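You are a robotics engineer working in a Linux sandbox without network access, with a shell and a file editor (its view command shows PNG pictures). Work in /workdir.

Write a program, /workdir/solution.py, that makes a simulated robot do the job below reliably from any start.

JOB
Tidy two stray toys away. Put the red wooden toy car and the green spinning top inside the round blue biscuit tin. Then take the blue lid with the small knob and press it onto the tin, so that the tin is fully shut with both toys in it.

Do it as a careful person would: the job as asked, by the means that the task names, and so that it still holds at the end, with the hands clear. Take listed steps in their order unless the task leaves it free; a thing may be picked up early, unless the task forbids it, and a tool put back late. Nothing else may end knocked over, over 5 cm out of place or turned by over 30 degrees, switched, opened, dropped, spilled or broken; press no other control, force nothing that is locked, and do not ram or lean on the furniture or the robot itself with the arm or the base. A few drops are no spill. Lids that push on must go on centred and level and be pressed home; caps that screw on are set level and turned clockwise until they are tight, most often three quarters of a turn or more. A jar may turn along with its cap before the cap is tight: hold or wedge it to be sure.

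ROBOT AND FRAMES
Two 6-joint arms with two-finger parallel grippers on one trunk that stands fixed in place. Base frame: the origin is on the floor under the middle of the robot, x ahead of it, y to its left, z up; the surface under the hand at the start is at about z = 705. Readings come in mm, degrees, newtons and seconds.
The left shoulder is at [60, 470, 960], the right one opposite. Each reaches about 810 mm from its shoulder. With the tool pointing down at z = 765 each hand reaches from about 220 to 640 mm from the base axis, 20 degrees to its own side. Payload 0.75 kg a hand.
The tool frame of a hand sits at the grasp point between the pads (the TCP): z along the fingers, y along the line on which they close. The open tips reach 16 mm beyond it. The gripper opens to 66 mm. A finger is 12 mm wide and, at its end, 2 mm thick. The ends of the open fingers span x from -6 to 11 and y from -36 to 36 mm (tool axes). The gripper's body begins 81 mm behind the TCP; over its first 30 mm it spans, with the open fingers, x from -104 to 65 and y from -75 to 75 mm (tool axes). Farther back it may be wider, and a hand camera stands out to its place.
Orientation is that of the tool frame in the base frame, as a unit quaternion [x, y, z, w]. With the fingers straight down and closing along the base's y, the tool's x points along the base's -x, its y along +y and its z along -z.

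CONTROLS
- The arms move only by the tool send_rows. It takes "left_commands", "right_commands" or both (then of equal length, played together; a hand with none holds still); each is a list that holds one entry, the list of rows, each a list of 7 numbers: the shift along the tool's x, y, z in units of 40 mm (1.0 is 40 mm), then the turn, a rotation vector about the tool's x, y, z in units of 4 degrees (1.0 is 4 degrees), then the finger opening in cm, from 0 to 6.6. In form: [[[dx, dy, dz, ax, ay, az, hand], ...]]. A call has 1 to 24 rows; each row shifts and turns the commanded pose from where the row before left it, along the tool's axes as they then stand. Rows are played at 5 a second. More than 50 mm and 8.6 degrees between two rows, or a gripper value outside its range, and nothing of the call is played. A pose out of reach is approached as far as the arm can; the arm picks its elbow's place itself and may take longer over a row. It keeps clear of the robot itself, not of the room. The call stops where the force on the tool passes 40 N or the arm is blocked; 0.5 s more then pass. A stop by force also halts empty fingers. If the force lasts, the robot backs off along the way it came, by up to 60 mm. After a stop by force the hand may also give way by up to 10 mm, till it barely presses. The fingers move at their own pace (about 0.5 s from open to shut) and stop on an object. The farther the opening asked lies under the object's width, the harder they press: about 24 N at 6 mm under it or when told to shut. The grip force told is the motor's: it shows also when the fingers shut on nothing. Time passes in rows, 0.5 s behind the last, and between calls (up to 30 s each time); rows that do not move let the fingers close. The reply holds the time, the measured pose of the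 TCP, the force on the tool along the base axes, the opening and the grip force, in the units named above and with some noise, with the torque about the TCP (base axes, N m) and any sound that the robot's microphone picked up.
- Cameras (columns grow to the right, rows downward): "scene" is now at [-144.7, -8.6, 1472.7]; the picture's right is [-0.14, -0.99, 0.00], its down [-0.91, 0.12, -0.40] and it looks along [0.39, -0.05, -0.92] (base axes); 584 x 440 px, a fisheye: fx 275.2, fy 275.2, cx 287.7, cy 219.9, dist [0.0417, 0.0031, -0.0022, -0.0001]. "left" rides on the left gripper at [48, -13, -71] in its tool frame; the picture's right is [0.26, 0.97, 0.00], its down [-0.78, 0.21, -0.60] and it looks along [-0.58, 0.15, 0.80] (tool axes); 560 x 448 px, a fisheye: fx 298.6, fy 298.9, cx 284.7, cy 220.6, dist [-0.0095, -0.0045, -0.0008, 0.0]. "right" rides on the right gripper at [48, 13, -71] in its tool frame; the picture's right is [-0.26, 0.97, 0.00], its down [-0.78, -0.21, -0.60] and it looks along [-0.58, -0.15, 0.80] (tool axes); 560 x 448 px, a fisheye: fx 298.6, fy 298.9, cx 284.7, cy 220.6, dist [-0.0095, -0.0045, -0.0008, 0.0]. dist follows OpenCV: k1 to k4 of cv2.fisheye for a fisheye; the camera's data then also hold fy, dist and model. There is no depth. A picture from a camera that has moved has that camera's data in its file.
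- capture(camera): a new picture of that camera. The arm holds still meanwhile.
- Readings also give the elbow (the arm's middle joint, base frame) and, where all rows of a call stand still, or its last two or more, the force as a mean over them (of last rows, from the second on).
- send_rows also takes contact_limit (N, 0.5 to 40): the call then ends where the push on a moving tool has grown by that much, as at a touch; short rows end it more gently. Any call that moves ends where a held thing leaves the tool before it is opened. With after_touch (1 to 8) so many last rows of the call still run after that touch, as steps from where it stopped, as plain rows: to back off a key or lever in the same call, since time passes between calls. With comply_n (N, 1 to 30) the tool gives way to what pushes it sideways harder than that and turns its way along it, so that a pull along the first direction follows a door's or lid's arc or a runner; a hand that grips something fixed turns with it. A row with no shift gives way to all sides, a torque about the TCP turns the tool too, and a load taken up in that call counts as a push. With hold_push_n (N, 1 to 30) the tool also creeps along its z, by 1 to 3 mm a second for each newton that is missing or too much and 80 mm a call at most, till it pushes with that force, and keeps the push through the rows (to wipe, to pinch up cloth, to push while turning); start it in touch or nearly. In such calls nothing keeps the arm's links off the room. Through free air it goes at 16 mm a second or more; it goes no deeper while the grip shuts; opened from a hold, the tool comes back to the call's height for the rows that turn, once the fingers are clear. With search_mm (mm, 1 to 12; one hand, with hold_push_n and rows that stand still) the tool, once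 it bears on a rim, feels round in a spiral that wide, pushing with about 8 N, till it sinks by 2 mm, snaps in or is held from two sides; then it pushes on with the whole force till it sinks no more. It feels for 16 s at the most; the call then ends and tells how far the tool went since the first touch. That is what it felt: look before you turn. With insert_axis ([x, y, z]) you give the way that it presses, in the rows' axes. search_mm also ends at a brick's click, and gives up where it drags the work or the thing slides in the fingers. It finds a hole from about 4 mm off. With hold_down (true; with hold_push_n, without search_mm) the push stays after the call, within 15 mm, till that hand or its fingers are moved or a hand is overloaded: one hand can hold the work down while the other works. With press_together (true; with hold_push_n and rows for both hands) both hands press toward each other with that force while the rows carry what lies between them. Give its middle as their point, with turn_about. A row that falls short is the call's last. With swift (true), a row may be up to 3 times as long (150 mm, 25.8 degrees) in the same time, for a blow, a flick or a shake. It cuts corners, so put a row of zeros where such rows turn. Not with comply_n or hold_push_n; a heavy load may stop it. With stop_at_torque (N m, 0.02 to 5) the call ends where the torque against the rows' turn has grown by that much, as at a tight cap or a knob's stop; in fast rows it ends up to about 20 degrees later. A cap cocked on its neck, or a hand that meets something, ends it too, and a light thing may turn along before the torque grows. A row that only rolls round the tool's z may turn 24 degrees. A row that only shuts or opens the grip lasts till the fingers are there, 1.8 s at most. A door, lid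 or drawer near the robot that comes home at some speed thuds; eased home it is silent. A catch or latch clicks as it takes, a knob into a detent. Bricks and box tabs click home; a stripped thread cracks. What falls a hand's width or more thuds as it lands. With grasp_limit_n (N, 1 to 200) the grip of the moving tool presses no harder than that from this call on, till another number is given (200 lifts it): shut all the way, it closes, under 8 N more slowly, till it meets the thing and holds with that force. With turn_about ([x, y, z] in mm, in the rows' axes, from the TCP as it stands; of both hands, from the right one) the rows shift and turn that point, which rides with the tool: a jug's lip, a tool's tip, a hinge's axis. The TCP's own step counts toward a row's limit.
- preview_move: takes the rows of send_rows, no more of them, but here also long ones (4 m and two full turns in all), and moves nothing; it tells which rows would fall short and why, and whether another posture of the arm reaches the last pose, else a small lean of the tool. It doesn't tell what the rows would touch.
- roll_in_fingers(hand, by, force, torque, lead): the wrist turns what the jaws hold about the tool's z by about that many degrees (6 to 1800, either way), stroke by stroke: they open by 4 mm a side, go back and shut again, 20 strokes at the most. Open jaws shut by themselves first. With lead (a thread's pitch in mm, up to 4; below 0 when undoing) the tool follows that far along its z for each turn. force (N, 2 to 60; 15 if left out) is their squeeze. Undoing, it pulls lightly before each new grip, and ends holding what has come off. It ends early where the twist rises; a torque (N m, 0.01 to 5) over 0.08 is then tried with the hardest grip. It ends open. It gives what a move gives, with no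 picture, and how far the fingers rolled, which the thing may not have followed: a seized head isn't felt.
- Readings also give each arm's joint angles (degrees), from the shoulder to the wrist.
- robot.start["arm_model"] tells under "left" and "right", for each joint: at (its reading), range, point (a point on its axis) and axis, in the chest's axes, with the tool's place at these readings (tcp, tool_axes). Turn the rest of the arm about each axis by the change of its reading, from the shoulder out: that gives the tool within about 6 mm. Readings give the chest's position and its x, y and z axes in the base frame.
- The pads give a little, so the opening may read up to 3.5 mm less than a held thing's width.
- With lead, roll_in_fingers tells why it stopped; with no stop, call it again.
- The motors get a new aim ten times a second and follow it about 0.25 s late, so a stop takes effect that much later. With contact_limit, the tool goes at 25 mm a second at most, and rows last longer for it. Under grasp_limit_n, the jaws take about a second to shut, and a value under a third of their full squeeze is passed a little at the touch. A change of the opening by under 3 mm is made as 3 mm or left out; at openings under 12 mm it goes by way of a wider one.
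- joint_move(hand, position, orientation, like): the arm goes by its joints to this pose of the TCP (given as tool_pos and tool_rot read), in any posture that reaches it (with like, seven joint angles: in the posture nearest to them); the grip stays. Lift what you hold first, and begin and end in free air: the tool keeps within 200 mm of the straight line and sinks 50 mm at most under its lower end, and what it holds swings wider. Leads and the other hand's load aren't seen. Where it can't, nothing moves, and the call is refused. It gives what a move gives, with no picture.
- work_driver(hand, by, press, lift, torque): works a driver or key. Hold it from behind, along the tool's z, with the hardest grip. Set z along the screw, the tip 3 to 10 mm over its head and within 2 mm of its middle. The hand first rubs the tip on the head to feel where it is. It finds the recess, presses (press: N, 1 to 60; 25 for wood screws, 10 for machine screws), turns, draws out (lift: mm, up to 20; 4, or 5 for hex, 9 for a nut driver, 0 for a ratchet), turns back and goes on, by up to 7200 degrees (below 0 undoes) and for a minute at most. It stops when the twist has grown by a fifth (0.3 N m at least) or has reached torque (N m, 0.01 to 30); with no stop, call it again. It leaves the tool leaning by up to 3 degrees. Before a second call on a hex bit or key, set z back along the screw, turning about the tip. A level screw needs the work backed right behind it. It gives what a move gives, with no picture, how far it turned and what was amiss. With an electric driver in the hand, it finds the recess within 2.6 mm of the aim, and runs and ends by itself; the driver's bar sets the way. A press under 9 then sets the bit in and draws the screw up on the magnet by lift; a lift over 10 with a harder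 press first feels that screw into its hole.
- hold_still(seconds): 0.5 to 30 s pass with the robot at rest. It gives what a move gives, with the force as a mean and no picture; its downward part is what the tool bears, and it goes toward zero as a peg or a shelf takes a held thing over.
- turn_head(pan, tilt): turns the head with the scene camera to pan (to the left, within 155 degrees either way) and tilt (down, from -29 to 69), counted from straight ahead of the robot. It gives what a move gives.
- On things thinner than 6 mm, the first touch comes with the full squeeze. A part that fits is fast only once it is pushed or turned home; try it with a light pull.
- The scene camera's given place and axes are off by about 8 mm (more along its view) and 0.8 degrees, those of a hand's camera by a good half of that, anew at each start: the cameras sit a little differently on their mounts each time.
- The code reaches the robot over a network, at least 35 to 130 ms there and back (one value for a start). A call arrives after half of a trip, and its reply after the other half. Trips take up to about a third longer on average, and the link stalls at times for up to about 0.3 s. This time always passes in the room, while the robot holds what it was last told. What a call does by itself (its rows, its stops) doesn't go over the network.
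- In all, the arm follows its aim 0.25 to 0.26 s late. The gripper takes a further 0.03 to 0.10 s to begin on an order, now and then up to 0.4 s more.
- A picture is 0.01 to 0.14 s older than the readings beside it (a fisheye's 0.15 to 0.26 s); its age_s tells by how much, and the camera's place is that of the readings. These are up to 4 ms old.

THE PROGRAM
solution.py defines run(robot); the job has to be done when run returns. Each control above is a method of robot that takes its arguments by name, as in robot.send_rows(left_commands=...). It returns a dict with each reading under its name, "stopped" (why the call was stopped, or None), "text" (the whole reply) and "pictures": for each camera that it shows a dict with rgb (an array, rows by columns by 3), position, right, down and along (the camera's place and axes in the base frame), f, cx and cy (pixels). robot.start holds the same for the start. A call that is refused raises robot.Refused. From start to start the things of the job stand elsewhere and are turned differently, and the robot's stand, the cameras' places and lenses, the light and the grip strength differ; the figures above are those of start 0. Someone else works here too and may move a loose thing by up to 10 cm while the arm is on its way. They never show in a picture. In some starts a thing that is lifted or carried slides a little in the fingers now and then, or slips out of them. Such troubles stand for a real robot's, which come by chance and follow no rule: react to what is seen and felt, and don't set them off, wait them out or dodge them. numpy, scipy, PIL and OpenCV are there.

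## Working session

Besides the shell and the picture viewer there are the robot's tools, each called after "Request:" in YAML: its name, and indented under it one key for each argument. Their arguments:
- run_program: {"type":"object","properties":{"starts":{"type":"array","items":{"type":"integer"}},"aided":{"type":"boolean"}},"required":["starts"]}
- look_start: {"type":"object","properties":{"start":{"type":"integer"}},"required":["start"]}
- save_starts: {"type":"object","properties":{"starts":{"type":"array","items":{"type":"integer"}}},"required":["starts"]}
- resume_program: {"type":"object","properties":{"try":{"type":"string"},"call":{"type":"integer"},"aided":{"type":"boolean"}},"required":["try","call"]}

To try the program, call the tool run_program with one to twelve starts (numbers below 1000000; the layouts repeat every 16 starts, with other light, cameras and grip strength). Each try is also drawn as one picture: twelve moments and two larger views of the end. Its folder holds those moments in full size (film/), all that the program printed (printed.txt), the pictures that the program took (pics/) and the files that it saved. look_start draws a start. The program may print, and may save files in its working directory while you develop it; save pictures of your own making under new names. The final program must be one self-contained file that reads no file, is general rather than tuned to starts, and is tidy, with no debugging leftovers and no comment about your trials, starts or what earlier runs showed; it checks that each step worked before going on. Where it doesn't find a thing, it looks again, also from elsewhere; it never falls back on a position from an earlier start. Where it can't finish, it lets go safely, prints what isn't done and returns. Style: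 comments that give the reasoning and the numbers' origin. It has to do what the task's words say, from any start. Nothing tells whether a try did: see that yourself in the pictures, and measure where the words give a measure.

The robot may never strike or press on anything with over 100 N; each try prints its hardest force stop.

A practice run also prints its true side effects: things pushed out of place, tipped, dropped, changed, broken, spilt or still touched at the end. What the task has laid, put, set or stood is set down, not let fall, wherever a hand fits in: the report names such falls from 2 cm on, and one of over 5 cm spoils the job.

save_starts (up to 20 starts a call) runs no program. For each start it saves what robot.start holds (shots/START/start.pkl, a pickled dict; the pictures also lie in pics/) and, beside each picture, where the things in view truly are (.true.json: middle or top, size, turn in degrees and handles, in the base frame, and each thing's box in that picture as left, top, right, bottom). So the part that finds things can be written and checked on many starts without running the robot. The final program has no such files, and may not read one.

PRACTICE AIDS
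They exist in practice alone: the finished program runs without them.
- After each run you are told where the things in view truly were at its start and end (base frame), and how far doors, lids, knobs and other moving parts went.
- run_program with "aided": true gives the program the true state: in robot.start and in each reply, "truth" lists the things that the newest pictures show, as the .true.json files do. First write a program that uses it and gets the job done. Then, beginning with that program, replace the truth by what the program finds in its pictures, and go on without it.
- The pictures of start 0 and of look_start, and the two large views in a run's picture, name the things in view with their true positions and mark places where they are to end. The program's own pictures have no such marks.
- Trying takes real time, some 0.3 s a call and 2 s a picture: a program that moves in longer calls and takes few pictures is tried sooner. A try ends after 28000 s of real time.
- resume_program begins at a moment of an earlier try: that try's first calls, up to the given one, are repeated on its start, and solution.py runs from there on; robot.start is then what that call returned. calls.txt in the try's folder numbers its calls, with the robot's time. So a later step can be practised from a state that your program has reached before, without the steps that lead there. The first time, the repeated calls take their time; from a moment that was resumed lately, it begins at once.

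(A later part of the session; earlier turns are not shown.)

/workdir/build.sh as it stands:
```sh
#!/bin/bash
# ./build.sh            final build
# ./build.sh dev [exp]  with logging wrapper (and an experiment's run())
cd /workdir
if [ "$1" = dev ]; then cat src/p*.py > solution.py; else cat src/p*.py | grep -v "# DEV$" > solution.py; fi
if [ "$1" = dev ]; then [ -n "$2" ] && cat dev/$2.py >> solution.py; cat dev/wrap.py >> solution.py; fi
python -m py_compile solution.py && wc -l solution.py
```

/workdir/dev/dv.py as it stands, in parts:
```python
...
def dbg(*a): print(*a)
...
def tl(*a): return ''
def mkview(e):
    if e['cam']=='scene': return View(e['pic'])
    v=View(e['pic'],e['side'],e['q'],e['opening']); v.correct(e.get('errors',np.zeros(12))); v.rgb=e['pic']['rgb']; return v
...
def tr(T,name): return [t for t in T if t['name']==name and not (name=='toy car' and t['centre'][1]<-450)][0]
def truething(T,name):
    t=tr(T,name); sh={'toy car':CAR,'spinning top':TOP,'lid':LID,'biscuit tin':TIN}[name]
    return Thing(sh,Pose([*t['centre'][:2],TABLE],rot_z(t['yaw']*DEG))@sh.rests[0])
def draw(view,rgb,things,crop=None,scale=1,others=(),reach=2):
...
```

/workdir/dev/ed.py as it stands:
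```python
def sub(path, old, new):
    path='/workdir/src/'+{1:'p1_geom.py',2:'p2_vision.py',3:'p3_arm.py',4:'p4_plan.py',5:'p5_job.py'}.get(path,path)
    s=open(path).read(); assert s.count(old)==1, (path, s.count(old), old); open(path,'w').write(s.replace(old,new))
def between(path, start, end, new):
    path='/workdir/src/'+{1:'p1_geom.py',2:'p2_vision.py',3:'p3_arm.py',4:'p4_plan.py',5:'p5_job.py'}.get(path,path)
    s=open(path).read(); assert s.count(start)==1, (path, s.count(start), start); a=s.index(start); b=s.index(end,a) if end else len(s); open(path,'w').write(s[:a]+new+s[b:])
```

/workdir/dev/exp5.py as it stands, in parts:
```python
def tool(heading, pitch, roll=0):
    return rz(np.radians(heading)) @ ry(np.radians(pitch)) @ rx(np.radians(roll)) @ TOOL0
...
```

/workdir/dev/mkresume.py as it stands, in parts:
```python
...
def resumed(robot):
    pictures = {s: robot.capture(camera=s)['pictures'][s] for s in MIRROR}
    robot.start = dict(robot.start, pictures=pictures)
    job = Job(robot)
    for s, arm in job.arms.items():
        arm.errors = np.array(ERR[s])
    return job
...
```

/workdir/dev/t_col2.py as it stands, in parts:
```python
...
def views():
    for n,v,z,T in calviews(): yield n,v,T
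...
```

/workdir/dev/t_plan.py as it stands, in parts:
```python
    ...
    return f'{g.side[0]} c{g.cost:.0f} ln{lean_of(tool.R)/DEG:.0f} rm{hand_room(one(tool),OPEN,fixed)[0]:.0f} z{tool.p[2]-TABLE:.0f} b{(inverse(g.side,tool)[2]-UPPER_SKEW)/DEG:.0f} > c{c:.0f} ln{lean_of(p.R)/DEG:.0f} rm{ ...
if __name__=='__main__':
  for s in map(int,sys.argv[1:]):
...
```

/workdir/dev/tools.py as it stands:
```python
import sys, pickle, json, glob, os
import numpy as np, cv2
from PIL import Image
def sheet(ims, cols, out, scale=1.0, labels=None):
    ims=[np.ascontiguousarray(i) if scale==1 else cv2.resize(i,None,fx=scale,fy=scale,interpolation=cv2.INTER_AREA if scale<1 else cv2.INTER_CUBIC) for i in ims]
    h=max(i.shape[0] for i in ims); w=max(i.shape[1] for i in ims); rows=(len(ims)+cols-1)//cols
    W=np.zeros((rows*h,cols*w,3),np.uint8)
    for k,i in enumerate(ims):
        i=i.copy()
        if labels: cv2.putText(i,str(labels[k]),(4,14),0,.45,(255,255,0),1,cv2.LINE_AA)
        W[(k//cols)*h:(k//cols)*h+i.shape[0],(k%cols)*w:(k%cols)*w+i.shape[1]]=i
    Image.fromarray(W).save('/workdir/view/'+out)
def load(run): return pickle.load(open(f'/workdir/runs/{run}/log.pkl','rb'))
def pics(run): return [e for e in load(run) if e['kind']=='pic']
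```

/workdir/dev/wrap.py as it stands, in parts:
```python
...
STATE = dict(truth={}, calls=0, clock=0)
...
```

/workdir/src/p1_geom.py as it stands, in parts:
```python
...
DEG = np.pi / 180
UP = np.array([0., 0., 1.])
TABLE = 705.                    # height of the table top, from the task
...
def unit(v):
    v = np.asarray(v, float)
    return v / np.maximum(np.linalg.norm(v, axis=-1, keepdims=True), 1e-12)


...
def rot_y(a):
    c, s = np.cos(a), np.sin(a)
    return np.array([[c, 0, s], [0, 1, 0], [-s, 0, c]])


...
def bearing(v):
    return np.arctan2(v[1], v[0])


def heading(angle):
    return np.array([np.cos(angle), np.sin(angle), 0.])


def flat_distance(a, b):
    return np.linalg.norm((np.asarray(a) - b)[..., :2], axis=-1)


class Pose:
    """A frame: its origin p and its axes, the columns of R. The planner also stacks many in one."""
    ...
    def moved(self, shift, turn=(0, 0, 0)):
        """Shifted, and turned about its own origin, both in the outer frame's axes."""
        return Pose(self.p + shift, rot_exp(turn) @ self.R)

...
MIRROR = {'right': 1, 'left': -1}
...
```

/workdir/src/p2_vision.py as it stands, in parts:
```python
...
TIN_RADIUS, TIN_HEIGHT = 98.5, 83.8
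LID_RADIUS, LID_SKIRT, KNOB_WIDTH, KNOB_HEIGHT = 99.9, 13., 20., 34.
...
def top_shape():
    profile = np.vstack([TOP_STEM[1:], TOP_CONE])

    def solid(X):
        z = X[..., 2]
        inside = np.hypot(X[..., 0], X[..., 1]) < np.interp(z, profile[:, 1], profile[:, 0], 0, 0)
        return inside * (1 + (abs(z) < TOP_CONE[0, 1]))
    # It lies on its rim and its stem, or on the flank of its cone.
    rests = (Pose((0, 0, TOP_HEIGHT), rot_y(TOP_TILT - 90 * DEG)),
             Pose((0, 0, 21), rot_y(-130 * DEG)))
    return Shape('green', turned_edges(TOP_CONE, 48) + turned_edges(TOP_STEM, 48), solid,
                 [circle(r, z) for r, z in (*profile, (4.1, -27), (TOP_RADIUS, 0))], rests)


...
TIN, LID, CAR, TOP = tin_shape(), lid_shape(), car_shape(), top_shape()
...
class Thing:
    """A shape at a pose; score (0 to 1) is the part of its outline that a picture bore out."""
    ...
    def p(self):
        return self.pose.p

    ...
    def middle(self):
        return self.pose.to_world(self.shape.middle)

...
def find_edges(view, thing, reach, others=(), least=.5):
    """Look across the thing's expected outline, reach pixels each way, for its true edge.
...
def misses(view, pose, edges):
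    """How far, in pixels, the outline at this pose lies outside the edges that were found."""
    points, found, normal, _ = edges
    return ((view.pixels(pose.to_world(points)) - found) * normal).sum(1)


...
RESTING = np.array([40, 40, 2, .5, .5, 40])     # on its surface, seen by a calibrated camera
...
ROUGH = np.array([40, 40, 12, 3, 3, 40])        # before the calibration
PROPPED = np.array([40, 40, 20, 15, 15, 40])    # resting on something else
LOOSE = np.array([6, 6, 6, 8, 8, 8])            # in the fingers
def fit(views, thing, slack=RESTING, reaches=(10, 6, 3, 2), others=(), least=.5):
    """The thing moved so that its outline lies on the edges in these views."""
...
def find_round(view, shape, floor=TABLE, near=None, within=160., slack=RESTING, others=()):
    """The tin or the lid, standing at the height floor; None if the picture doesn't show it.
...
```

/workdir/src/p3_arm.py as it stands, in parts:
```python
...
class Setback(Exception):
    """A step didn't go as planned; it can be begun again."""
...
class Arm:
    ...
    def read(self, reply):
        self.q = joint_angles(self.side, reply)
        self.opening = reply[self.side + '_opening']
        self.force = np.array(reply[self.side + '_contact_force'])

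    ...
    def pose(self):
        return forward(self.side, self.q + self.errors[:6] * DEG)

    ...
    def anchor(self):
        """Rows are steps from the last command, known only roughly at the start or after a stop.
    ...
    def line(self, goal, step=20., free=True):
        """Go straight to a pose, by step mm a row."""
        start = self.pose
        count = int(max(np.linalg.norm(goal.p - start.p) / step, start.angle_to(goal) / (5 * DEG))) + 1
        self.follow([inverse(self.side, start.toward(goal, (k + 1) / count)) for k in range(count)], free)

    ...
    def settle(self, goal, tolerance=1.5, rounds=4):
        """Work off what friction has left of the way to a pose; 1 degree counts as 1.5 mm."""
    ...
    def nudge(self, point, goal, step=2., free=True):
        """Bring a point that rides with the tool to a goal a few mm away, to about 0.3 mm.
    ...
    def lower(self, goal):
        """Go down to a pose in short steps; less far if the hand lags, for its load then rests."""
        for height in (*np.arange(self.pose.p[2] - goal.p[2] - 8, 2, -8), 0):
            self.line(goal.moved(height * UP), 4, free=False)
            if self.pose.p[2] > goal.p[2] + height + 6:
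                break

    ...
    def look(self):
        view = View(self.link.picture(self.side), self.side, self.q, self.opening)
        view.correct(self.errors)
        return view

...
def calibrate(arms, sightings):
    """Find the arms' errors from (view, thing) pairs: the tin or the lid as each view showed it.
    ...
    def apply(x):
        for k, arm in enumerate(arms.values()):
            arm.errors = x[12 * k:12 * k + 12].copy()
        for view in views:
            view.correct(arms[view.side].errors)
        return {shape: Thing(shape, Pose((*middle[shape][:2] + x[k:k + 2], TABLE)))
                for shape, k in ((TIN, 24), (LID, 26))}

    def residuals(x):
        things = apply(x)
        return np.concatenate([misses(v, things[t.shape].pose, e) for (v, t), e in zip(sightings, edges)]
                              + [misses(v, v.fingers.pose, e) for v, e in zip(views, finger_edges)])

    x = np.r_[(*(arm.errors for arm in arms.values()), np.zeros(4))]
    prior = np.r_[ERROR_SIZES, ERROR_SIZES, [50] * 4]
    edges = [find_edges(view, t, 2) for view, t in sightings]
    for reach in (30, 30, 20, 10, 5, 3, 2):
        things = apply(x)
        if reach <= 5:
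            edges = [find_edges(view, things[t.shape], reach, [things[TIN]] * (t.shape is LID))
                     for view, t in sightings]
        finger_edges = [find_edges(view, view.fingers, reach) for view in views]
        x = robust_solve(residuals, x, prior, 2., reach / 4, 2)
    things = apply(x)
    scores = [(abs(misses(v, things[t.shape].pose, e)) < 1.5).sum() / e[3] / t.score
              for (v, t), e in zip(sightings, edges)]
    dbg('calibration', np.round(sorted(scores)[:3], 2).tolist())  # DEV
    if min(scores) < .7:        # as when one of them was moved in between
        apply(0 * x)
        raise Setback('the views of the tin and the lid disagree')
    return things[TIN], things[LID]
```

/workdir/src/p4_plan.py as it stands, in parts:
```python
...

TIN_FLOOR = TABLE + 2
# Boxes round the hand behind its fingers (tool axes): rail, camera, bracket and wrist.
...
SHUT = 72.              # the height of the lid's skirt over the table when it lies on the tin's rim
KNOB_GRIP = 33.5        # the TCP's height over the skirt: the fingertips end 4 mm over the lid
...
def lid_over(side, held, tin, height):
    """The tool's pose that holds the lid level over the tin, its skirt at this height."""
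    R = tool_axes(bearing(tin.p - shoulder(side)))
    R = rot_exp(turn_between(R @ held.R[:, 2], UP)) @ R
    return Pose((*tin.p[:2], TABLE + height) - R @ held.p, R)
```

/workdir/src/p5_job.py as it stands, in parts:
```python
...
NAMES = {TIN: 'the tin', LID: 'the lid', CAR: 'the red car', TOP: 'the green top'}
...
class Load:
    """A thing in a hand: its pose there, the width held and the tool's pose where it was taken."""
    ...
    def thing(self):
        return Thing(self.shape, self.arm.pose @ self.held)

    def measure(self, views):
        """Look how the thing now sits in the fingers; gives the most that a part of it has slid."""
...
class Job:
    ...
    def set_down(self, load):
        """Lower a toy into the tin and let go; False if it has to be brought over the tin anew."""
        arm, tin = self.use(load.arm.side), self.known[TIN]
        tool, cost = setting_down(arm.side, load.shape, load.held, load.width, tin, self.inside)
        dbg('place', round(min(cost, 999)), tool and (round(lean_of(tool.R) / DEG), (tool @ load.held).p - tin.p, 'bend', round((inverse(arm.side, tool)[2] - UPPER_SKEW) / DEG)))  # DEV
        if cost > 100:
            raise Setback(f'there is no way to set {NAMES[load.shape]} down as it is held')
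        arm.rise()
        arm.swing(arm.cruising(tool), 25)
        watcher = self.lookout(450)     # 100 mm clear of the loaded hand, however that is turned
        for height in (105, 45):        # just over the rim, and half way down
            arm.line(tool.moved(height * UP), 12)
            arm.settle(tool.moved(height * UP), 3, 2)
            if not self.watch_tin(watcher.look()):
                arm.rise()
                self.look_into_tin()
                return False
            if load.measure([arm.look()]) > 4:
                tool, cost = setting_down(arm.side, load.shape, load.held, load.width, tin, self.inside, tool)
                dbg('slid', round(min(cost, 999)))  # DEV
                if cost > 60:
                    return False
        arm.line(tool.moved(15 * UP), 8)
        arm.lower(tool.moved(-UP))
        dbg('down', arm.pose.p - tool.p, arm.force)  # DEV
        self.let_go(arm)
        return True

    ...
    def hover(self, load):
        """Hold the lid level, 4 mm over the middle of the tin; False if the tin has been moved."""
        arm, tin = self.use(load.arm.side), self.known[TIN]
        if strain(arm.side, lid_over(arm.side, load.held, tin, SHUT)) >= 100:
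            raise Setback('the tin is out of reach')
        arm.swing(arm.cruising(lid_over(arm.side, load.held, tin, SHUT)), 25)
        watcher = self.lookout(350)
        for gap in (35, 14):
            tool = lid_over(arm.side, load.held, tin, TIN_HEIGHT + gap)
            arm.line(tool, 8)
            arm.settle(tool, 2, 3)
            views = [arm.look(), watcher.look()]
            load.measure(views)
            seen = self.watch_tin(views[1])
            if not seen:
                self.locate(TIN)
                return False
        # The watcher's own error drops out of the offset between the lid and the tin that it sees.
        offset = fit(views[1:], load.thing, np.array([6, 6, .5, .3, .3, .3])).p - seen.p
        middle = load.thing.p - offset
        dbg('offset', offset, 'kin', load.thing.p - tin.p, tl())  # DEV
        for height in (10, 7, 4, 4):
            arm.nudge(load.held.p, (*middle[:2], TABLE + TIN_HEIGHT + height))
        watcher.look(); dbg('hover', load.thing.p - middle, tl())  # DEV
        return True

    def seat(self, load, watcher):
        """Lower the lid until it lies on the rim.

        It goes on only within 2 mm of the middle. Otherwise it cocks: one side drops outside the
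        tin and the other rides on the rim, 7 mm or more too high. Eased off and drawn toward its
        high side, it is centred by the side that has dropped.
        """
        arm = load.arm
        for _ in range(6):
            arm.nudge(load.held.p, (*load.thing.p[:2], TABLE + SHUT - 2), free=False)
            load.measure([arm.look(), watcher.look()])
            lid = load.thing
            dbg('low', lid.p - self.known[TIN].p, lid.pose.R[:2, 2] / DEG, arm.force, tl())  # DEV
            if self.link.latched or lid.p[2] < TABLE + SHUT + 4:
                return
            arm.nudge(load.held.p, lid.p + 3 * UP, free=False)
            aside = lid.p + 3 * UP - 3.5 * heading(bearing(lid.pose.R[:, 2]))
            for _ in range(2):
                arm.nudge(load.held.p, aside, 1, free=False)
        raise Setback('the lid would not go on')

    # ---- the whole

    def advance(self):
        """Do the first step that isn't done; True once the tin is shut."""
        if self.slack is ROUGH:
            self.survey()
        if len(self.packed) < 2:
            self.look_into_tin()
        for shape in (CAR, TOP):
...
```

View /workdir/view/a.png

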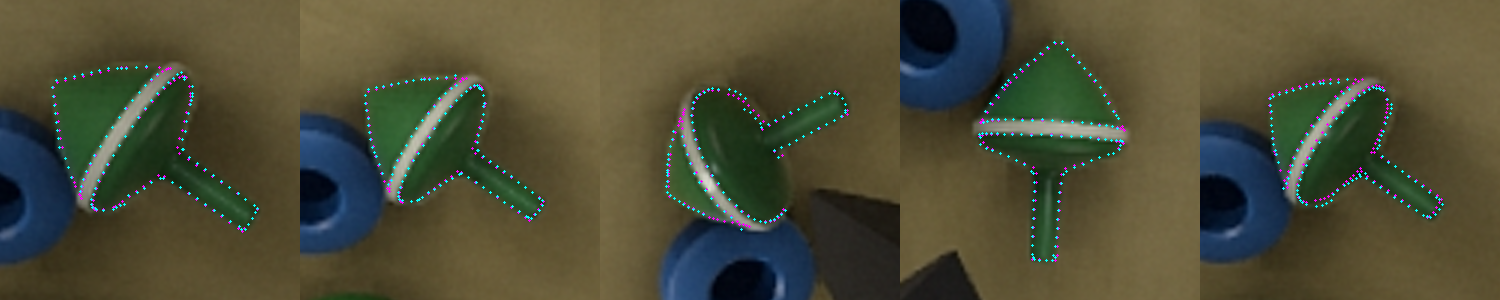

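```bash
cd /workdir/dev; cat > t_cal.py <<'E'
from dv import *
import types
def recal(run,show=False):
    P=[e for e in pics(run) if e['side']][:11]; P=[e for e in P if not e['errors'].any()]
    T=[t for e in pics(run)[:12] for t in e['truth']]; known={TIN:truething(T,'biscuit tin'),LID:truething(T,'lid')}
    S=[]
    for e in P:
        v=mkview(e); v.call=e['call']; others=[]
        for shape in (TIN,LID):
            th=find_round(v,shape,near=known[shape].p,slack=ROUGH,others=others)
            if th and th.score>.7: S.append((v,th))
            others=[th or known[TIN]]
    arms={s:types.SimpleNamespace(errors=np.zeros(12)) for s in MIRROR}
    return S,arms,known
if __name__=='__main__':
  import builtins
  src=open('/workdir/src/p3_arm.py').read().replace('if min(scores) < .7:','if 0:'); exec(src)
  for run in sys.argv[1:]:
    S,arms,known=recal(run); tin,lid=calibrate(arms,S); th={TIN:tin,LID:lid}; ims=[];L=[]
    for s in arms: print(s,arms[s].errors)
    for v,t in S:
        m=th[t.shape]; o=[tin]*(t.shape is LID); e=find_edges(v,m,2,o); sc=(abs(misses(v,m.pose,e))<1.5).sum()/e[3]; f=fit([v],m,others=o)
        print(v.call,v.side[0],NAMES[t.shape][4:],f'{t.score:.2f} {sc:.2f} {f.score:.2f}',f.p-m.p,end=' | ')
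        if sc/t.score<.9: ims.append(draw(v,v.rgb,[m],others=o)); L.append(v.call)
    print(tin.p-known[TIN].p,lid.p-known[LID].p)
    if ims: sheet(ims,3,'a.png',labels=L)
E
python t_cal.py 016_start115; sed -n '/locate the green/,$p' ../runs/016_start111/dbg.txt | cut -c1-150 | head -16
```

```text
calibration [0.59, 0.68, 0.87]
right [ 0.5  0.   0.5 -1.9 -0.1  2.9 -5.7 -0.7 -3.3 -0.3 -0.2 -0.3]
left [ 1.4  0.3  0.2 -4.2 -0.1 -0.5 -2.1 -0.7 -3.3  0.2 -0.   0.3]
8 r tin 0.98 0.99 1.00 [-0.6  0.7  0.4] | 8 r lid 0.95 0.64 0.92 [-0.4  3.   0.9] | 10 r tin 0.99 0.87 1.00 [-0.1 -1.5  0.2] | 10 r lid 0.98 1.00 0.98 [-0.3  0.2 -0.1] | 12 r lid 1.00 0.96 1.00 [ 0.4 -0.6 -1. ] | 14 r tin 0.75 0.44 0.44 [ 0.2 -0.   0.4] | 14 r lid 0.99 0.97 0.99 [ 0.5 -0.2 -0.2] | 16 r tin 1.00 1.00 1.00 [-0.9 -0.4  0.8] | 16 r lid 1.00 1.00 1.00 [ 0.1  0.5 -0.9] | 18 r tin 0.99 1.00 1.00 [ 0.3 -0.2  0.2] | 22 l tin 0.77 0.75 0.74 [-0.1 -0.4 -0. ] | 22 l lid 0.96 0.87 0.88 [ 1.3 -2.6 -2.1] | 24 l tin 0.84 0.83 0.83 [ 0.4 -0.4 -0.2] | 24 l lid 0.97 0.93 0.93 [ 0.  -1.4 -0.5] | 26 l tin 0.74 0.72 0.72 [0.2 0.  0.3] | 26 l lid 0.94 0.94 0.94 [ 0.3 -1.4 -0.8] | 28 l tin 0.83 0.84 0.85 [ 0.  -0.2 -0.1] | 28 l lid 0.95 0.94 0.95 [0.  0.3 0.4] | 30 l tin 0.87 0.88 0.87 [-0.1  0.3 -0.1] | [-2.2 -0.5  0. ] [-3.5 -2.2  0. ]
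[73] locate the green top [528.2 -70.7 719.3] (([505.8, -60.1, 725.4]), (0.86)) err [4.8 -0.1]
[77] last look 7 (([0.3, -0.3, 0.8]), 0, (0.93))
[84] gripped right 48.8 [-0. 0.7 1.] lean 8 bend 32
[88] held [-0.3 -1.3 0.8] [-2. 3.3 0.7] 0.62 48.8
[88] place 23 (35, ([-12.1, -57.2, 32.6]), 'bend', 108)
[93] watch [-0.4 -0.4 2.1] 0.72 err [3.7 0.7]
[94] held [-1.2 -1.7 -0.3] [-0.6 3.1 1.4] 0.81 48.8
[97] !! stopped in row 2 (right hand): the force on the tool passed its limit at 43 N (the readings are from after the stop); the commanded pose is no
Trying again: stopped in row 2 (right hand): the force on the tool passed its limit at 43 N (the readings are from after the stop); the commanded pose
[115] locate the tin [331.1 -68.2 746.5] (([327.9, -75. , 746.4]), (0.95)) err [3.9 1.]
[115] in tin the red car [-3.7 19.5 25.] (([-6.7, 14.9, 39.5]), (0.94))
[117] locate the green top [507.3 -58.8 729.2] (([506.6, -60.2, 725.4]), (0.89)) err [4.6 -0.2]
[120] last look 10 (([0.2, -0. , 0.4]), 1, (0.83))
[124] gripped right 48.6 [0.4 -0.1 -0.8] lean 23 bend 42
[128] held [-2.9 -3.5 1.9] [-1.4 2.5 0.4] 0.71 48.6
[128] place 24 (15, ([30.6, -40.7, 38.5]), 'bend', 91)
```

View /workdir/view/a.png

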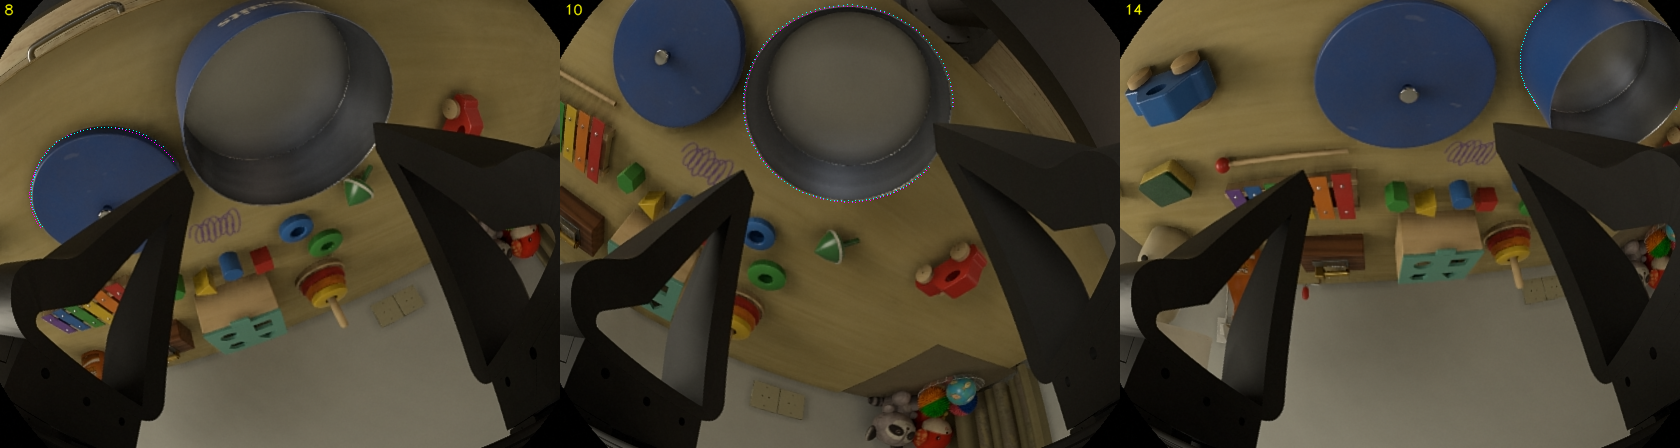

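```bash
cd /workdir/dev; sed -n '/gripped left/,/in tin/p' ../runs/016_start111/dbg.txt | cut -c1-130 | head -12; cat > /tmp/t.py <<'E'
import sys; sys.path.insert(0,'/workdir/dev')
from dv import *
ims=[];L=[]
for e in load('016_start111'):
    if e['kind']=='pic' and e['call'] in (55,58,59,70,71,93,94,115): ims.append(e['pic']['rgb']); L.append(e['call']); print(e['call'],[(t['name'][:3],t['centre'],t['yaw'],t.get('tilt')) for t in e['truth'] if t['name'] in('toy car','spinning top','biscuit tin') and t['centre'][1]>-400])
    if e['kind']=='call' and 94<e['call']<100: print(e['call'],e['r']['right_tool_pos'],e['r']['right_contact_force'],e['r']['right_opening'])
sheet(ims,3,'a.png',.9,L)
E
python /tmp/t.py
```

```text
[47] gripped left 37.5 [0.9 -1. 0.1] lean 0 bend 94
[51] held [1. 1.3 1.4] [1.1 -0.6 -1.2] 0.77 37.5
[51] place 5 (5, ([-7.5, 25.7, 5.6]), 'bend', 43)
[55] watch [0.3 0.5 0.6] 0.99 err [4.4 1.1]
[56] held [0.7 -1.1 0.2] [-0.3 -1.1 1.5] 0.77 37.5
[58] watch [0.4 0.6 0.8] 0.8 err [4.4 1.2]
[59] held [-0.2 -0.2 0.4] [-0.4 -0. 0.1] 0.76 37.5
[62] down [1.8 -3.1 3.5] [-2.9 8. 5.1]
[71] locate the tin [331.1 -68.3 746.7] (([331.1, -68.2, 746.5]), (0.99)) err [4.1 0.8]
[71] in tin the red car [-2. 21.9 25.] (([-5. , 16.5, 39.2]), (0.94))
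55 [('toy', [317.0, -45.0, 846.0], -158.0, 5), ('bis', [327.0, -69.0, 747.0], 84.0, 0), ('spi', [501.0, -60.0, 728.0], -158.0, 0)]
58 [('toy', [320.0, -45.0, 786.0], -157.0, 5), ('bis', [327.0, -69.0, 747.0], 84.0, 0), ('spi', [501.0, -60.0, 728.0], -158.0, 0)]
59 [('toy', [320.0, -45.0, 786.0], -157.0, 5), ('bis', [327.0, -69.0, 747.0], 84.0, 0), ('spi', [501.0, -60.0, 728.0], -158.0, 0)]
71 [('toy', [322.0, -52.0, 740.0], -158.0, 0), ('bis', [327.0, -69.0, 747.0], 84.0, 0), ('spi', [501.0, -60.0, 728.0], -158.0, 0)]
93 [('toy', [322.0, -52.0, 740.0], -158.0, 0), ('bis', [327.0, -69.0, 747.0], 84.0, 0), ('spi', [322.0, -128.0, 840.0], 0.0, 37)]
94 [('toy', [322.0, -52.0, 740.0], -158.0, 0), ('bis', [327.0, -69.0, 747.0], 84.0, 0), ('spi', [322.0, -128.0, 840.0], 0.0, 37)]
95 [310.2, -119.7, 799.5] [-2.5, -4.5, 22.2] 48.7
96 [310.2, -119.8, 799.3] [-4.8, 2.3, 35.6] 48.7
97 [310.1, -119.2, 799.4] [3.1, 4.0, 0.6] 48.8
98 [310.0, -119.7, 799.3] [1.5, 7.0, 18.5] 48.7
99 [310.0, -119.8, 799.3] [1.2, 6.5, 18.3] 48.7
115 [('toy', [318.0, -61.0, 740.0], -157.0, 0), ('bis', [324.0, -76.0, 747.0], 85.0, 0), ('spi', [502.0, -60.0, 728.0], -157.0, 0)]
```

View /workdir/view/a.png

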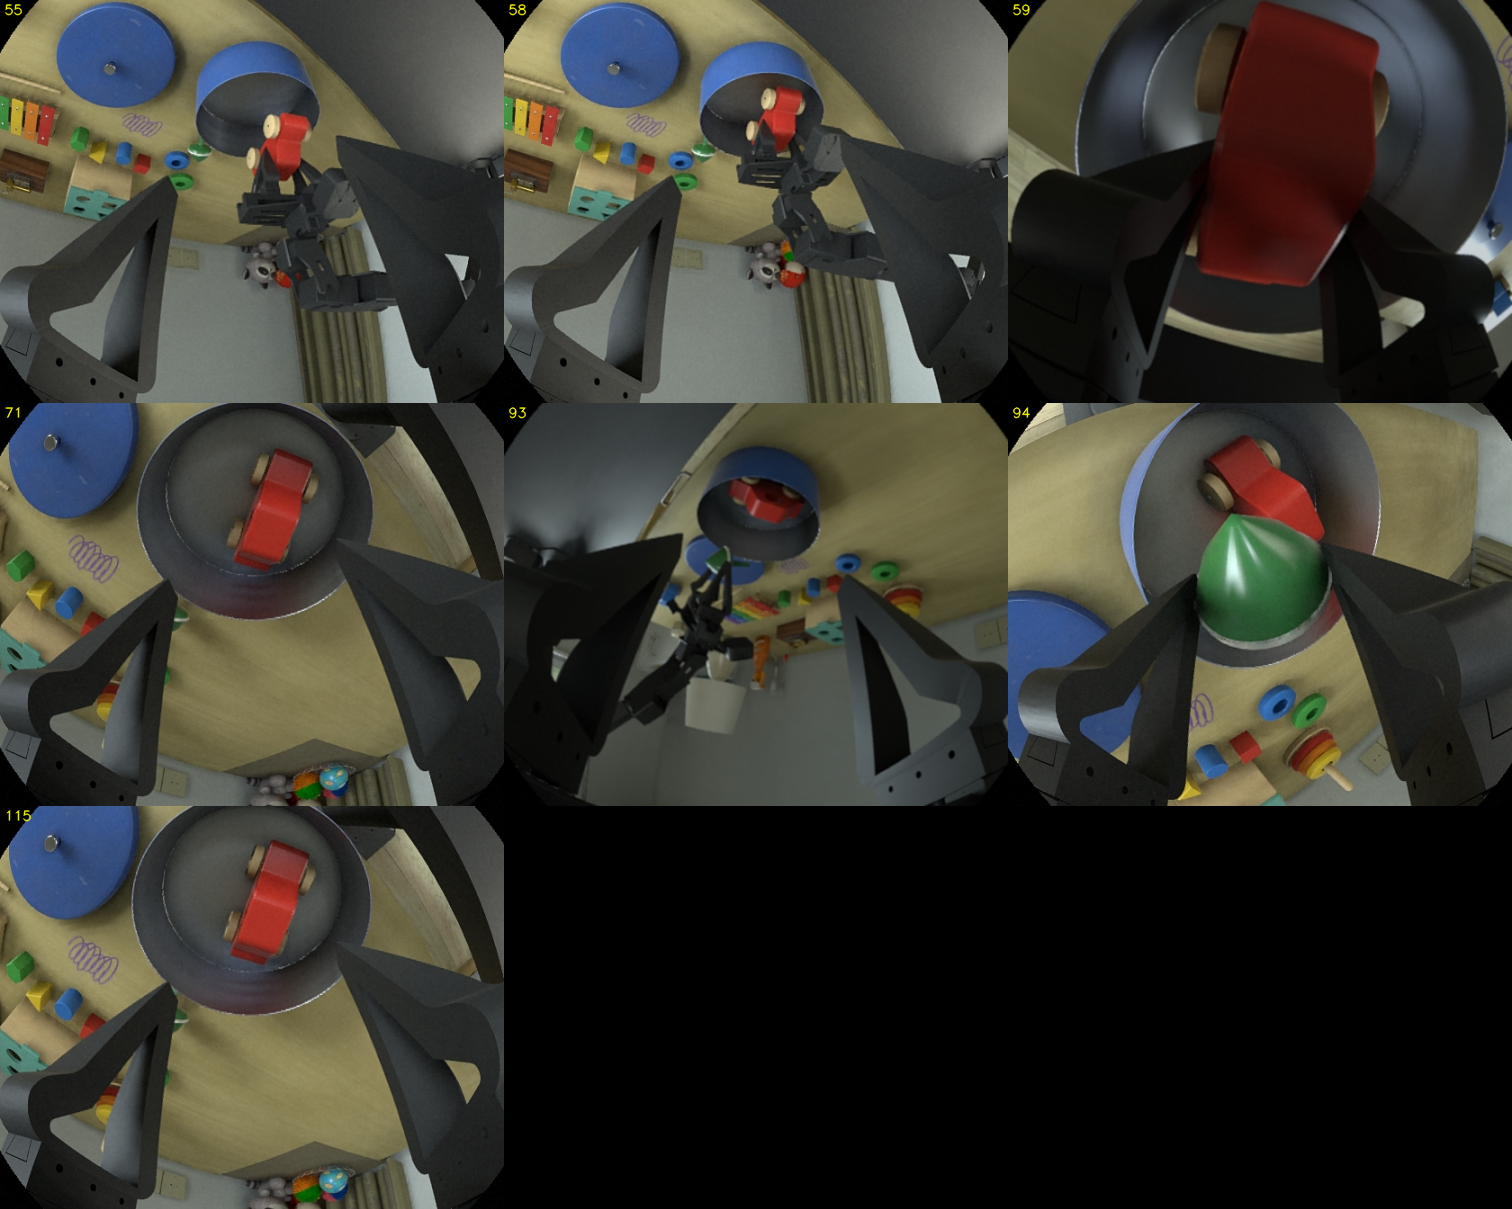

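```bash
cd /workdir/dev; cat > t_moves.py <<'E'
import sys,glob,pickle,numpy as np
for d in sorted(g for a in sys.argv[1:] for g in glob.glob(f'/workdir/runs/{a}*')):
    try: L=pickle.load(open(d+'/log.pkl','rb'))
    except FileNotFoundError: continue
    last={}; tin=None; grip={}
    for e in L:
        if e['kind']=='call':
            for s in('left','right'):
                if e['r'][s+'_opening']<55 and e['r'][s+'_grip_force']>5: grip[s]=e['call']
            if e['r'].get('stopped') and 'left the tool' in e['r']['stopped']: print('   slip',e['call'],[np.round(e['r'][s+'_tool_pos']).tolist() for s in grip if s+' hand' in e['r']['stopped']])
        for t in (e.get('truth') if e['kind']=='pic' else None) or []:
            n=t['name']
            if n not in('toy car','spinning top','lid','biscuit tin') or (n=='toy car' and t['centre'][1]<-450): continue
            c=np.array(t['centre'])
            if n=='biscuit tin': tin=c
            if c[2]>750: continue
            if n in last and np.linalg.norm(c-last[n][0])>12 and (n=='biscuit tin' or np.hypot(*(c-tin)[:2])>98):
                print(d.split('/')[-1],n,last[n][2],'->',e['call'],last[n][0].astype(int),int(last[n][1]),'->',c.astype(int),int(t['yaw']),'tilt',t.get('tilt'),'d',round(np.linalg.norm(c-last[n][0])),'dir',round(np.degrees(np.arctan2(*(c-last[n][0])[1::-1]))),'to tin',round(np.hypot(*(c-tin)[:2])))
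            last[n]=(c,t['yaw'],e['call'])
E
python t_moves.py 011 012 014 015 016 | head -40; sed -n '/locate the lid/,$p' ../runs/016_start118/dbg.txt | grep "offset\|hover\|low" | cut -c1-130;  sed -n '/locate the lid/,$p' ../runs/016_start108/dbg.txt | grep "offset\|hover\|low" | cut -c1-130
```

```text
012_start4 toy car 64 -> 67 [477 108 736] -61 -> [432 190 736] -61 tilt 0 d 94 dir 119 to tin 307
012_start6 toy car 33 -> 37 [345  43 736] -33 -> [277  87 736] -33 tilt 0 d 81 dir 147 to tin 223
   slip 156 [[502.0, -70.0, 764.0]]
012_start6 spinning top 149 -> 162 [500 -80 728] -74 -> [505 -91 728] -88 tilt 0 d 12 dir -66 to tin 179
014_start0 spinning top 327 -> 383 [478 -49 727] -50 -> [497 -50 725] 3 tilt 78 d 19 dir -3 to tin 217
   slip 48 [[443.0, 181.0, 833.0]]
014_start3 toy car 41 -> 56 [455 175 736] -8 -> [429 191 736] -20 tilt 0 d 31 dir 148 to tin 336
014_start4 toy car 38 -> 42 [474 109 736] -56 -> [409 207 736] -56 tilt 0 d 118 dir 124 to tin 321
   slip 47 [[338.0, 178.0, 837.0]]
016_start109 spinning top 84 -> 87 [510   3 728] 3 -> [602  17 728] 6 tilt 0 d 93 dir 9 to tin 289
016_start110 toy car 38 -> 41 [343 103 736] 127 -> [420  35 736] 131 tilt 0 d 103 dir -41 to tin 146
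016_start113 toy car 38 -> 41 [438  84 736] 165 -> [334 137 736] 163 tilt 0 d 117 dir 153 to tin 217
   slip 104 [[487.0, -84.0, 824.0]]
016_start113 spinning top 98 -> 110 [483 -77 728] 167 -> [538 -36 727] 104 tilt 164 d 69 dir 37 to tin 213
[127] offset [0. -0.4 96.9] kin [0. -0.5 99.] TRUE [2. -1. 73.] tilt 1
[132] hover [1.5 1.5 85.8] TRUE [3. 1. 62.] tilt 1
[135] low [3.5 3.3 83.4] [3. 2.] [-5.2 -9.6 17.7] TRUE [5. 3. 57.] tilt 3
[141] low [0.5 5.9 81.5] [1.6 6.1] [-3.2 -3.4 16.] TRUE [4. 5. 55.] tilt 6
[147] low [0.4 5.3 81.8] [2.3 6.3] [-4.6 -4.5 17.7] TRUE [5. 5. 55.] tilt 6
[153] low [0.3 5.8 81.9] [2.3 6.3] [-3.8 -4.7 18.7] TRUE [5. 5. 55.] tilt 6
[159] low [0.1 6.2 82.3] [2.2 6.4] [-6.8 -6.9 18.9] TRUE [6. 5. 56.] tilt 7
[165] low [0.5 7.8 81.9] [1.5 6.9] [-9.7 -11.3 17.1] TRUE [6. 7. 55.] tilt 6
[204] offset [-1. -1.5 94.9] kin [-0.4 -0.7 96.9] TRUE [2. -2. 71.] tilt 1
[209] hover [-1.3 -0.2 85.7] TRUE [0. -1. 62.] tilt 1
[212] low [0.5 1. 73.6] [1.2 0.1] [-2.6 -5.4 7.3] TRUE [1. 0. 48.] tilt 1
[152] offset [2. -0.1 96.4] kin [0.8 -0.1 98.5] TRUE [3. 0. 73.] tilt 1
[157] hover [0.8 0.4 85.6] TRUE [3. 0. 62.] tilt 1
[160] low [-0.3 2.4 82.1] [1.2 2.8] [-10.7 -15.3 13.6] TRUE [4. 2. 56.] tilt 3
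[166] low [-0.4 1.8 81.7] [1.7 2.9] [-7.9 -11.2 11.4] TRUE [3. 2. 56.] tilt 4
[172] low [-0.5 1.7 81.2] [1.9 3.1] [-10.8 -14.9 12.3] TRUE [4. 2. 55.] tilt 4
[178] low [-0.8 0.1 79.2] [3.2 2.4] [-9.8 -15.1 10.5] TRUE [3. 1. 53.] tilt 5
[184] low [-2.6 -0.5 74.8] [1.1 1.3] [-6.2 -9.7 6.9] TRUE [1. 0. 49.] tilt 2
```

```bash
cd /workdir/dev
cat > t_hover.py <<'E'
from dv import *
import re
R=[];ims=[]
for d in sorted(glob.glob('/workdir/runs/01[456]*')):
    run=d.split('/')[-1]; L=open(d+'/dbg.txt').read().split('\n'); P={e['call']:e for e in pics(run)}
    for l in L:
        m=re.match(r'\[(\d+)\] (offset|hover)',l)
        if not m: continue
        e=P[int(m.group(1))]; v=mkview(e); T=e['truth']
        try: tin=truething(T,'biscuit tin'); lt=tr(T,'lid')
        except IndexError: continue
        lid=Thing(LID,Pose(np.array(lt['centre'])-(0,0,17)))
        t2=fit([v],tin,others=[lid]); l0=Thing(LID,lid.pose.moved(t2.p-tin.p))
        a=fit([v],l0,np.array([6,6,.5,.3,.3,.3])); b=fit([v],l0,LOOSE)
        s=unit((tin.p-v.camera.p)*(1,1,0)); M=np.array([s,np.cross(UP,s),UP])
        R.append([m.group(2)=='hover',*(M@(a.p-l0.p)),*(M@(b.p-l0.p)),*(M@b.pose.R[:,2]/DEG)[:2],(t2.p-tin.p)[2]])
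        if run in('016_start118','016_start108') and len(ims)<4: ims.append(draw(v,v.rgb,[t2],others=[a],scale=1)); ims[-1]=draw(v,draw(v,v.rgb,[]),[a,t2],crop=(tin.p+60*UP,130),scale=3)
R=np.array(R)
for k in (0,1): x=R[R[:,0]==k,1:]; print(len(x),x.mean(0),x.std(0))
sheet(ims[:2],2,'a.png')
E
python t_hover.py
```

```text
17 [-1.6 -0.7 -0.5  0.  -0.3 -2.  -0.3  0.   1.2] [0.6 0.8 0.3 0.9 0.7 1.1 0.3 0.2 0.9]
17 [-1.6 -0.7 -0.5 -0.5 -0.3 -1.8 -0.4  0.3  1.3] [0.9 0.6 0.3 0.9 0.6 0.9 0.6 0.5 0.8]
```

View /workdir/view/a.png

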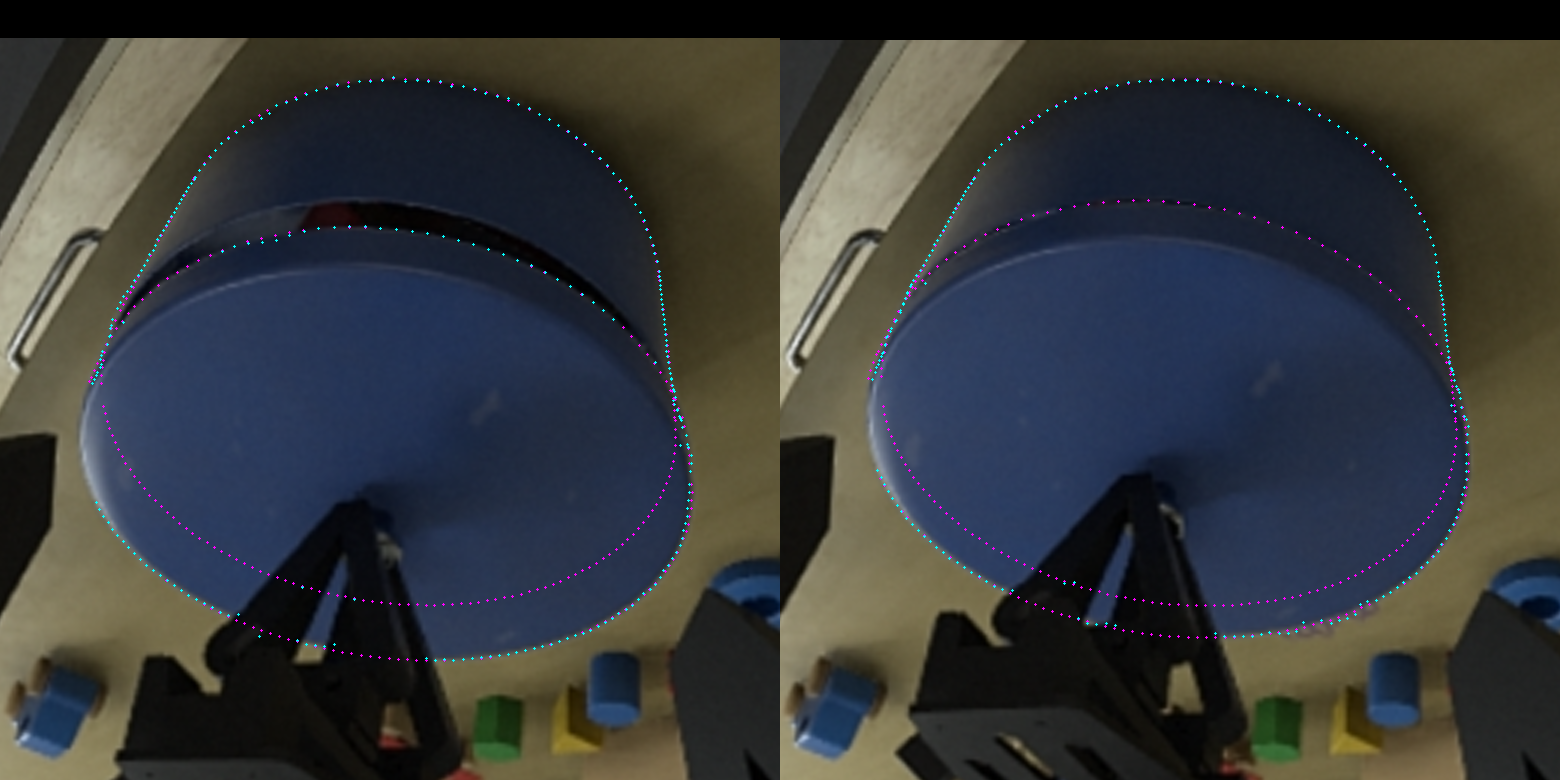

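```bash
cd /workdir/dev; cat mkresume.py; ls exp*.py; cat > /tmp/e3.py <<'E'
import sys; sys.path.insert(0,'/workdir/dev')
from ed import *
# calibration agreement
sub(3,"    edges = [find_edges(view, t, 2) for view, t in sightings]\n","    edges = first = [find_edges(view, t, 2) for view, t in sightings]\n")
between(3,"    scores = [(abs(misses(","        apply(0 * x)",'''    off = [np.median(abs(misses(v, things[t.shape].pose, e))) for (v, t), e in zip(sightings, first)]
    dbg('calibration', np.round(sorted(off)[:-4:-1], 2).tolist())  # DEV
    if sorted(off)[-2] > 4:     # pixels, in more than one view: as when a thing was moved in between
''')
# top's rest on its cone
sub(2,"Pose((0, 0, 21), rot_y(-130 * DEG))","Pose((0, 0, 21.5), rot_y(-121 * DEG))")
sub(4,"TIN_FLOOR = TABLE + 2","TIN_FLOOR = TABLE + 4")
sub(5,"arm.lower(tool.moved(-UP))","arm.lower(tool)")
between(5,"        # The watcher's own error drops","        middle = load","""        # The watcher's own error drops out of the offset between the lid and the tin that it sees.
        offset = fit(views[1:], load.thing, LOOSE).p - seen.p
""")
sub(5,"""        for height in (10, 7, 4, 4):
            arm.nudge(load.held.p, (*middle[:2], TABLE + TIN_HEIGHT + height))
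""","""        for height in (10, 7, 4, 4, 4, 4, 4):
            if height > 4 or flat_distance(load.thing.p, middle) > .6:
                arm.nudge(load.held.p, (*middle[:2], TABLE + TIN_HEIGHT + height))
""")
between(5,"        It goes on only within 2 mm","    # ---- the whole",'''        It goes on only within 2 mm of the middle. Otherwise it cocks: one side drops outside the
        tin and the other rides on the rim, 7 mm or more too high. Eased off and drawn toward its
        high side, the side that has dropped hooks the tin and centres it.
        """
        arm, high = load.arm, np.zeros(3)
        for _ in range(5):
            arm.nudge(load.held.p, (*(load.thing.p + 4 * high)[:2], TABLE + SHUT - 2), free=False)
            load.measure([arm.look(), watcher.look()])
            lid = load.thing
            dbg('low', lid.p - self.known[TIN].p, lid.pose.R[:2, 2] / DEG, arm.force, tl())  # DEV
            if self.link.latched or lid.p[2] < TABLE + SHUT + 4:
                return
            high = -heading(bearing(lid.pose.R[:, 2]))
            for drawn in (0, 7, 7):
                arm.nudge(load.held.p, lid.p + 2 * UP + drawn * high, 1, free=False)
                watcher.look(); dbg('drawn', load.thing.p - lid.p, arm.force, tl())  # DEV
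        raise Setback('the lid would not go on')

''')
E
python /tmp/e3.py; python t_cal.py 016_start115 2>&1 | head -1
```

```text
# usage: python dev/mkresume.py RUN CALL  -> dev/res.py with the calibration of that run (prepend to an experiment)
import sys; sys.path.insert(0,'/workdir/dev')
from dv import *
run,call=sys.argv[1],int(sys.argv[2])
E={}
for e in pics(run):
    if e['side'] and e['call']<=call: E[e['side']]=e['errors']
print('ERR =',{k:np.round(v,4).tolist() for k,v in E.items()})
print('''
def resumed(robot):
    pictures = {s: robot.capture(camera=s)['pictures'][s] for s in MIRROR}
    robot.start = dict(robot.start, pictures=pictures)
    job = Job(robot)
    for s, arm in job.arms.items():
        arm.errors = np.array(ERR[s])
    return job
''')
exp2.py
exp3.py
exp4.py
exp5.py
exp6.py
exp7.py
exp8.py
exp9.py
calibration [1.25, 0.93, 0.59]
```

```bash
cd /workdir; python dev/mkresume.py 016_start118 127 > dev/exp10.py; cat >> dev/exp10.py <<'E'
def run(robot):
    job = resumed(robot); job.slack = RESTING
    arm, watcher = job.arms['right'], job.arms['left']
    arm.grip = 0; arm.anchor(); watcher.anchor()
    lid = Thing(LID, Pose(arm.pose.p - KNOB_GRIP * UP))
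    job.load = load = Load(arm, lid, KNOB_WIDTH)
    load.measure([arm.look(), watcher.look()]); load.measure([arm.look(), watcher.look()])
    job.known[TIN] = fit([watcher.look()], Thing(TIN, Pose((*load.thing.p[:2], TABLE))), others=[load.thing])
    for size, angle in [(3, 50), (4, 230), (6, 50), (4, 140), (4, -40), (6, 230), (4, 10), (4, 190), (4, 95), (4, -85)]:
        tin = job.known[TIN]
        tool = lid_over('right', load.held, tin, TIN_HEIGHT + 14)
        arm.line(tool, 4); arm.settle(tool, 2, 3)
        views = [arm.look(), watcher.look()]; load.measure(views)
        seen = job.known[TIN] = fit(views[1:], tin, others=[load.thing]); seen.pose.p[2] = TABLE
        offset = fit(views[1:], load.thing, LOOSE).p - seen.p
        middle = load.thing.p - offset + size * heading(angle * DEG)
        dbg('TRY', size, angle, 'offset', offset, tl(), 'tin', STATE['truth']['biscuit tin']['centre'])
        for height in (10, 7, 4, 4, 4, 4, 4):
            if height > 4 or flat_distance(load.thing.p, middle) > .6:
                arm.nudge(load.held.p, (*middle[:2], TABLE + TIN_HEIGHT + height))
        watcher.look(); dbg('hover', load.thing.p - middle, tl())
        try: job.seat(load, watcher)
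        except Setback as e: print('FAIL', e)
        arm.line(arm.pose.moved(25 * UP), 4, free=False)
        job.link.latched = False
E
./build.sh dev exp10
```

```text
1665 solution.py
```

Request:
resume_program:
  try: "016_start118"
  call: 127
  aided: true

```text
start 118: the program ran to its end; ended at 410 s after 214 calls; force stops 0; side effects: tin/cap is still touched; picture: runs/017_start118/film.png
truly, at the start (base frame, mm): toy car middle [345.0, 43.0, 736.0], turned -33.0 degrees; biscuit tin middle [330.0, -130.0, 747.0], turned -90.0 degrees; spinning top middle [500.0, -80.0, 728.0], turned -74.0 degrees; front wheels of the red toy car middle [375.0, 23.0, 721.0], turned to -0.0 degrees (shut 0.0, open 360.0); rear wheels of the red toy car middle [315.0, 63.0, 721.0], turned to -0.0 degrees (shut 0.0, open 360.0); lid middle [400.0, -350.0, 722.0], turned -90.0 degrees; blue stacking ring middle [585.0, -120.0, 714.0], turned -90.0 degrees; green stacking ring middle [665.0, -65.0, 714.0], turned -90.0 degrees; rear wheels of the blue toy car middle [360.0, -588.0, 721.0], turned to 0.0 degrees (shut 0.0, open 360.0); green hexagon block middle [608.0, -349.0, 724.0], turned -39.0 degrees; toy car middle [360.0, -624.0, 736.0], turned -90.0 degrees; blue cylinder block middle [608.0, -243.0, 724.0], turned -73.0 degrees; yellow triangle block middle [635.0, -293.0, 724.0], turned -56.0 degrees; glockenspiel mallet middle [512.0, -520.0, 713.0], turned -90.0 degrees; red cube block middle [630.0, -190.0, 721.0], turned -90.0 degrees
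truly, at the end (base frame, mm): biscuit tin middle [319.0, -141.0, 747.0], turned -89.0 degrees; lid middle [319.0, -140.0, 819.0], turned -56.0 degrees; blue stacking ring middle [585.0, -120.0, 714.0], turned -90.0 degrees; middle birch drawer middle [381.0, -328.0, 591.0], slid to 0.0 (shut 0.0, open 304.0); blue cylinder block middle [608.0, -243.0, 724.0], turned -73.0 degrees; left birch drawer middle [381.0, 94.0, 591.0], slid to 0.0 (shut 0.0, open 304.0); yellow triangle block middle [635.0, -293.0, 724.0], turned -56.0 degrees; green stacking ring middle [665.0, -65.0, 714.0], turned -90.0 degrees; green hexagon block middle [608.0, -349.0, 724.0], turned -39.0 degrees
truly, parts that move: front wheels of the red toy car turns from 0 (shut) to 360 (open) degrees: -0 at the start, -0 to 3.2 on the way, 0.4 at the end; rear wheels of the red toy car turns from 0 (shut) to 360 (open) degrees: -0 at the start, -10.8 to 4.2 on the way, -10.8 at the end; rear wheels of the blue toy car turns from 0 (shut) to 360 (open) degrees: 0 at the start, 0 to 0 on the way, 0 at the end; front wheels of the blue toy car turns from 0 (shut) to 360 (open) degrees: 0 at the start, 0 to 0 on the way, 0 at the end; shape sorter lid turns from 0 (shut) to 115 (open) degrees: -0 at the start, -0 to -0 on the way, -0 at the end; middle birch drawer slides from 0 (shut) to 304 (open) mm: 0 at the start, 0 to 0 on the way, 0 at the end; left birch drawer slides from 0 (shut) to 304 (open) mm: 0 at the start, 0 to 0 on the way, 0 at the end
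```

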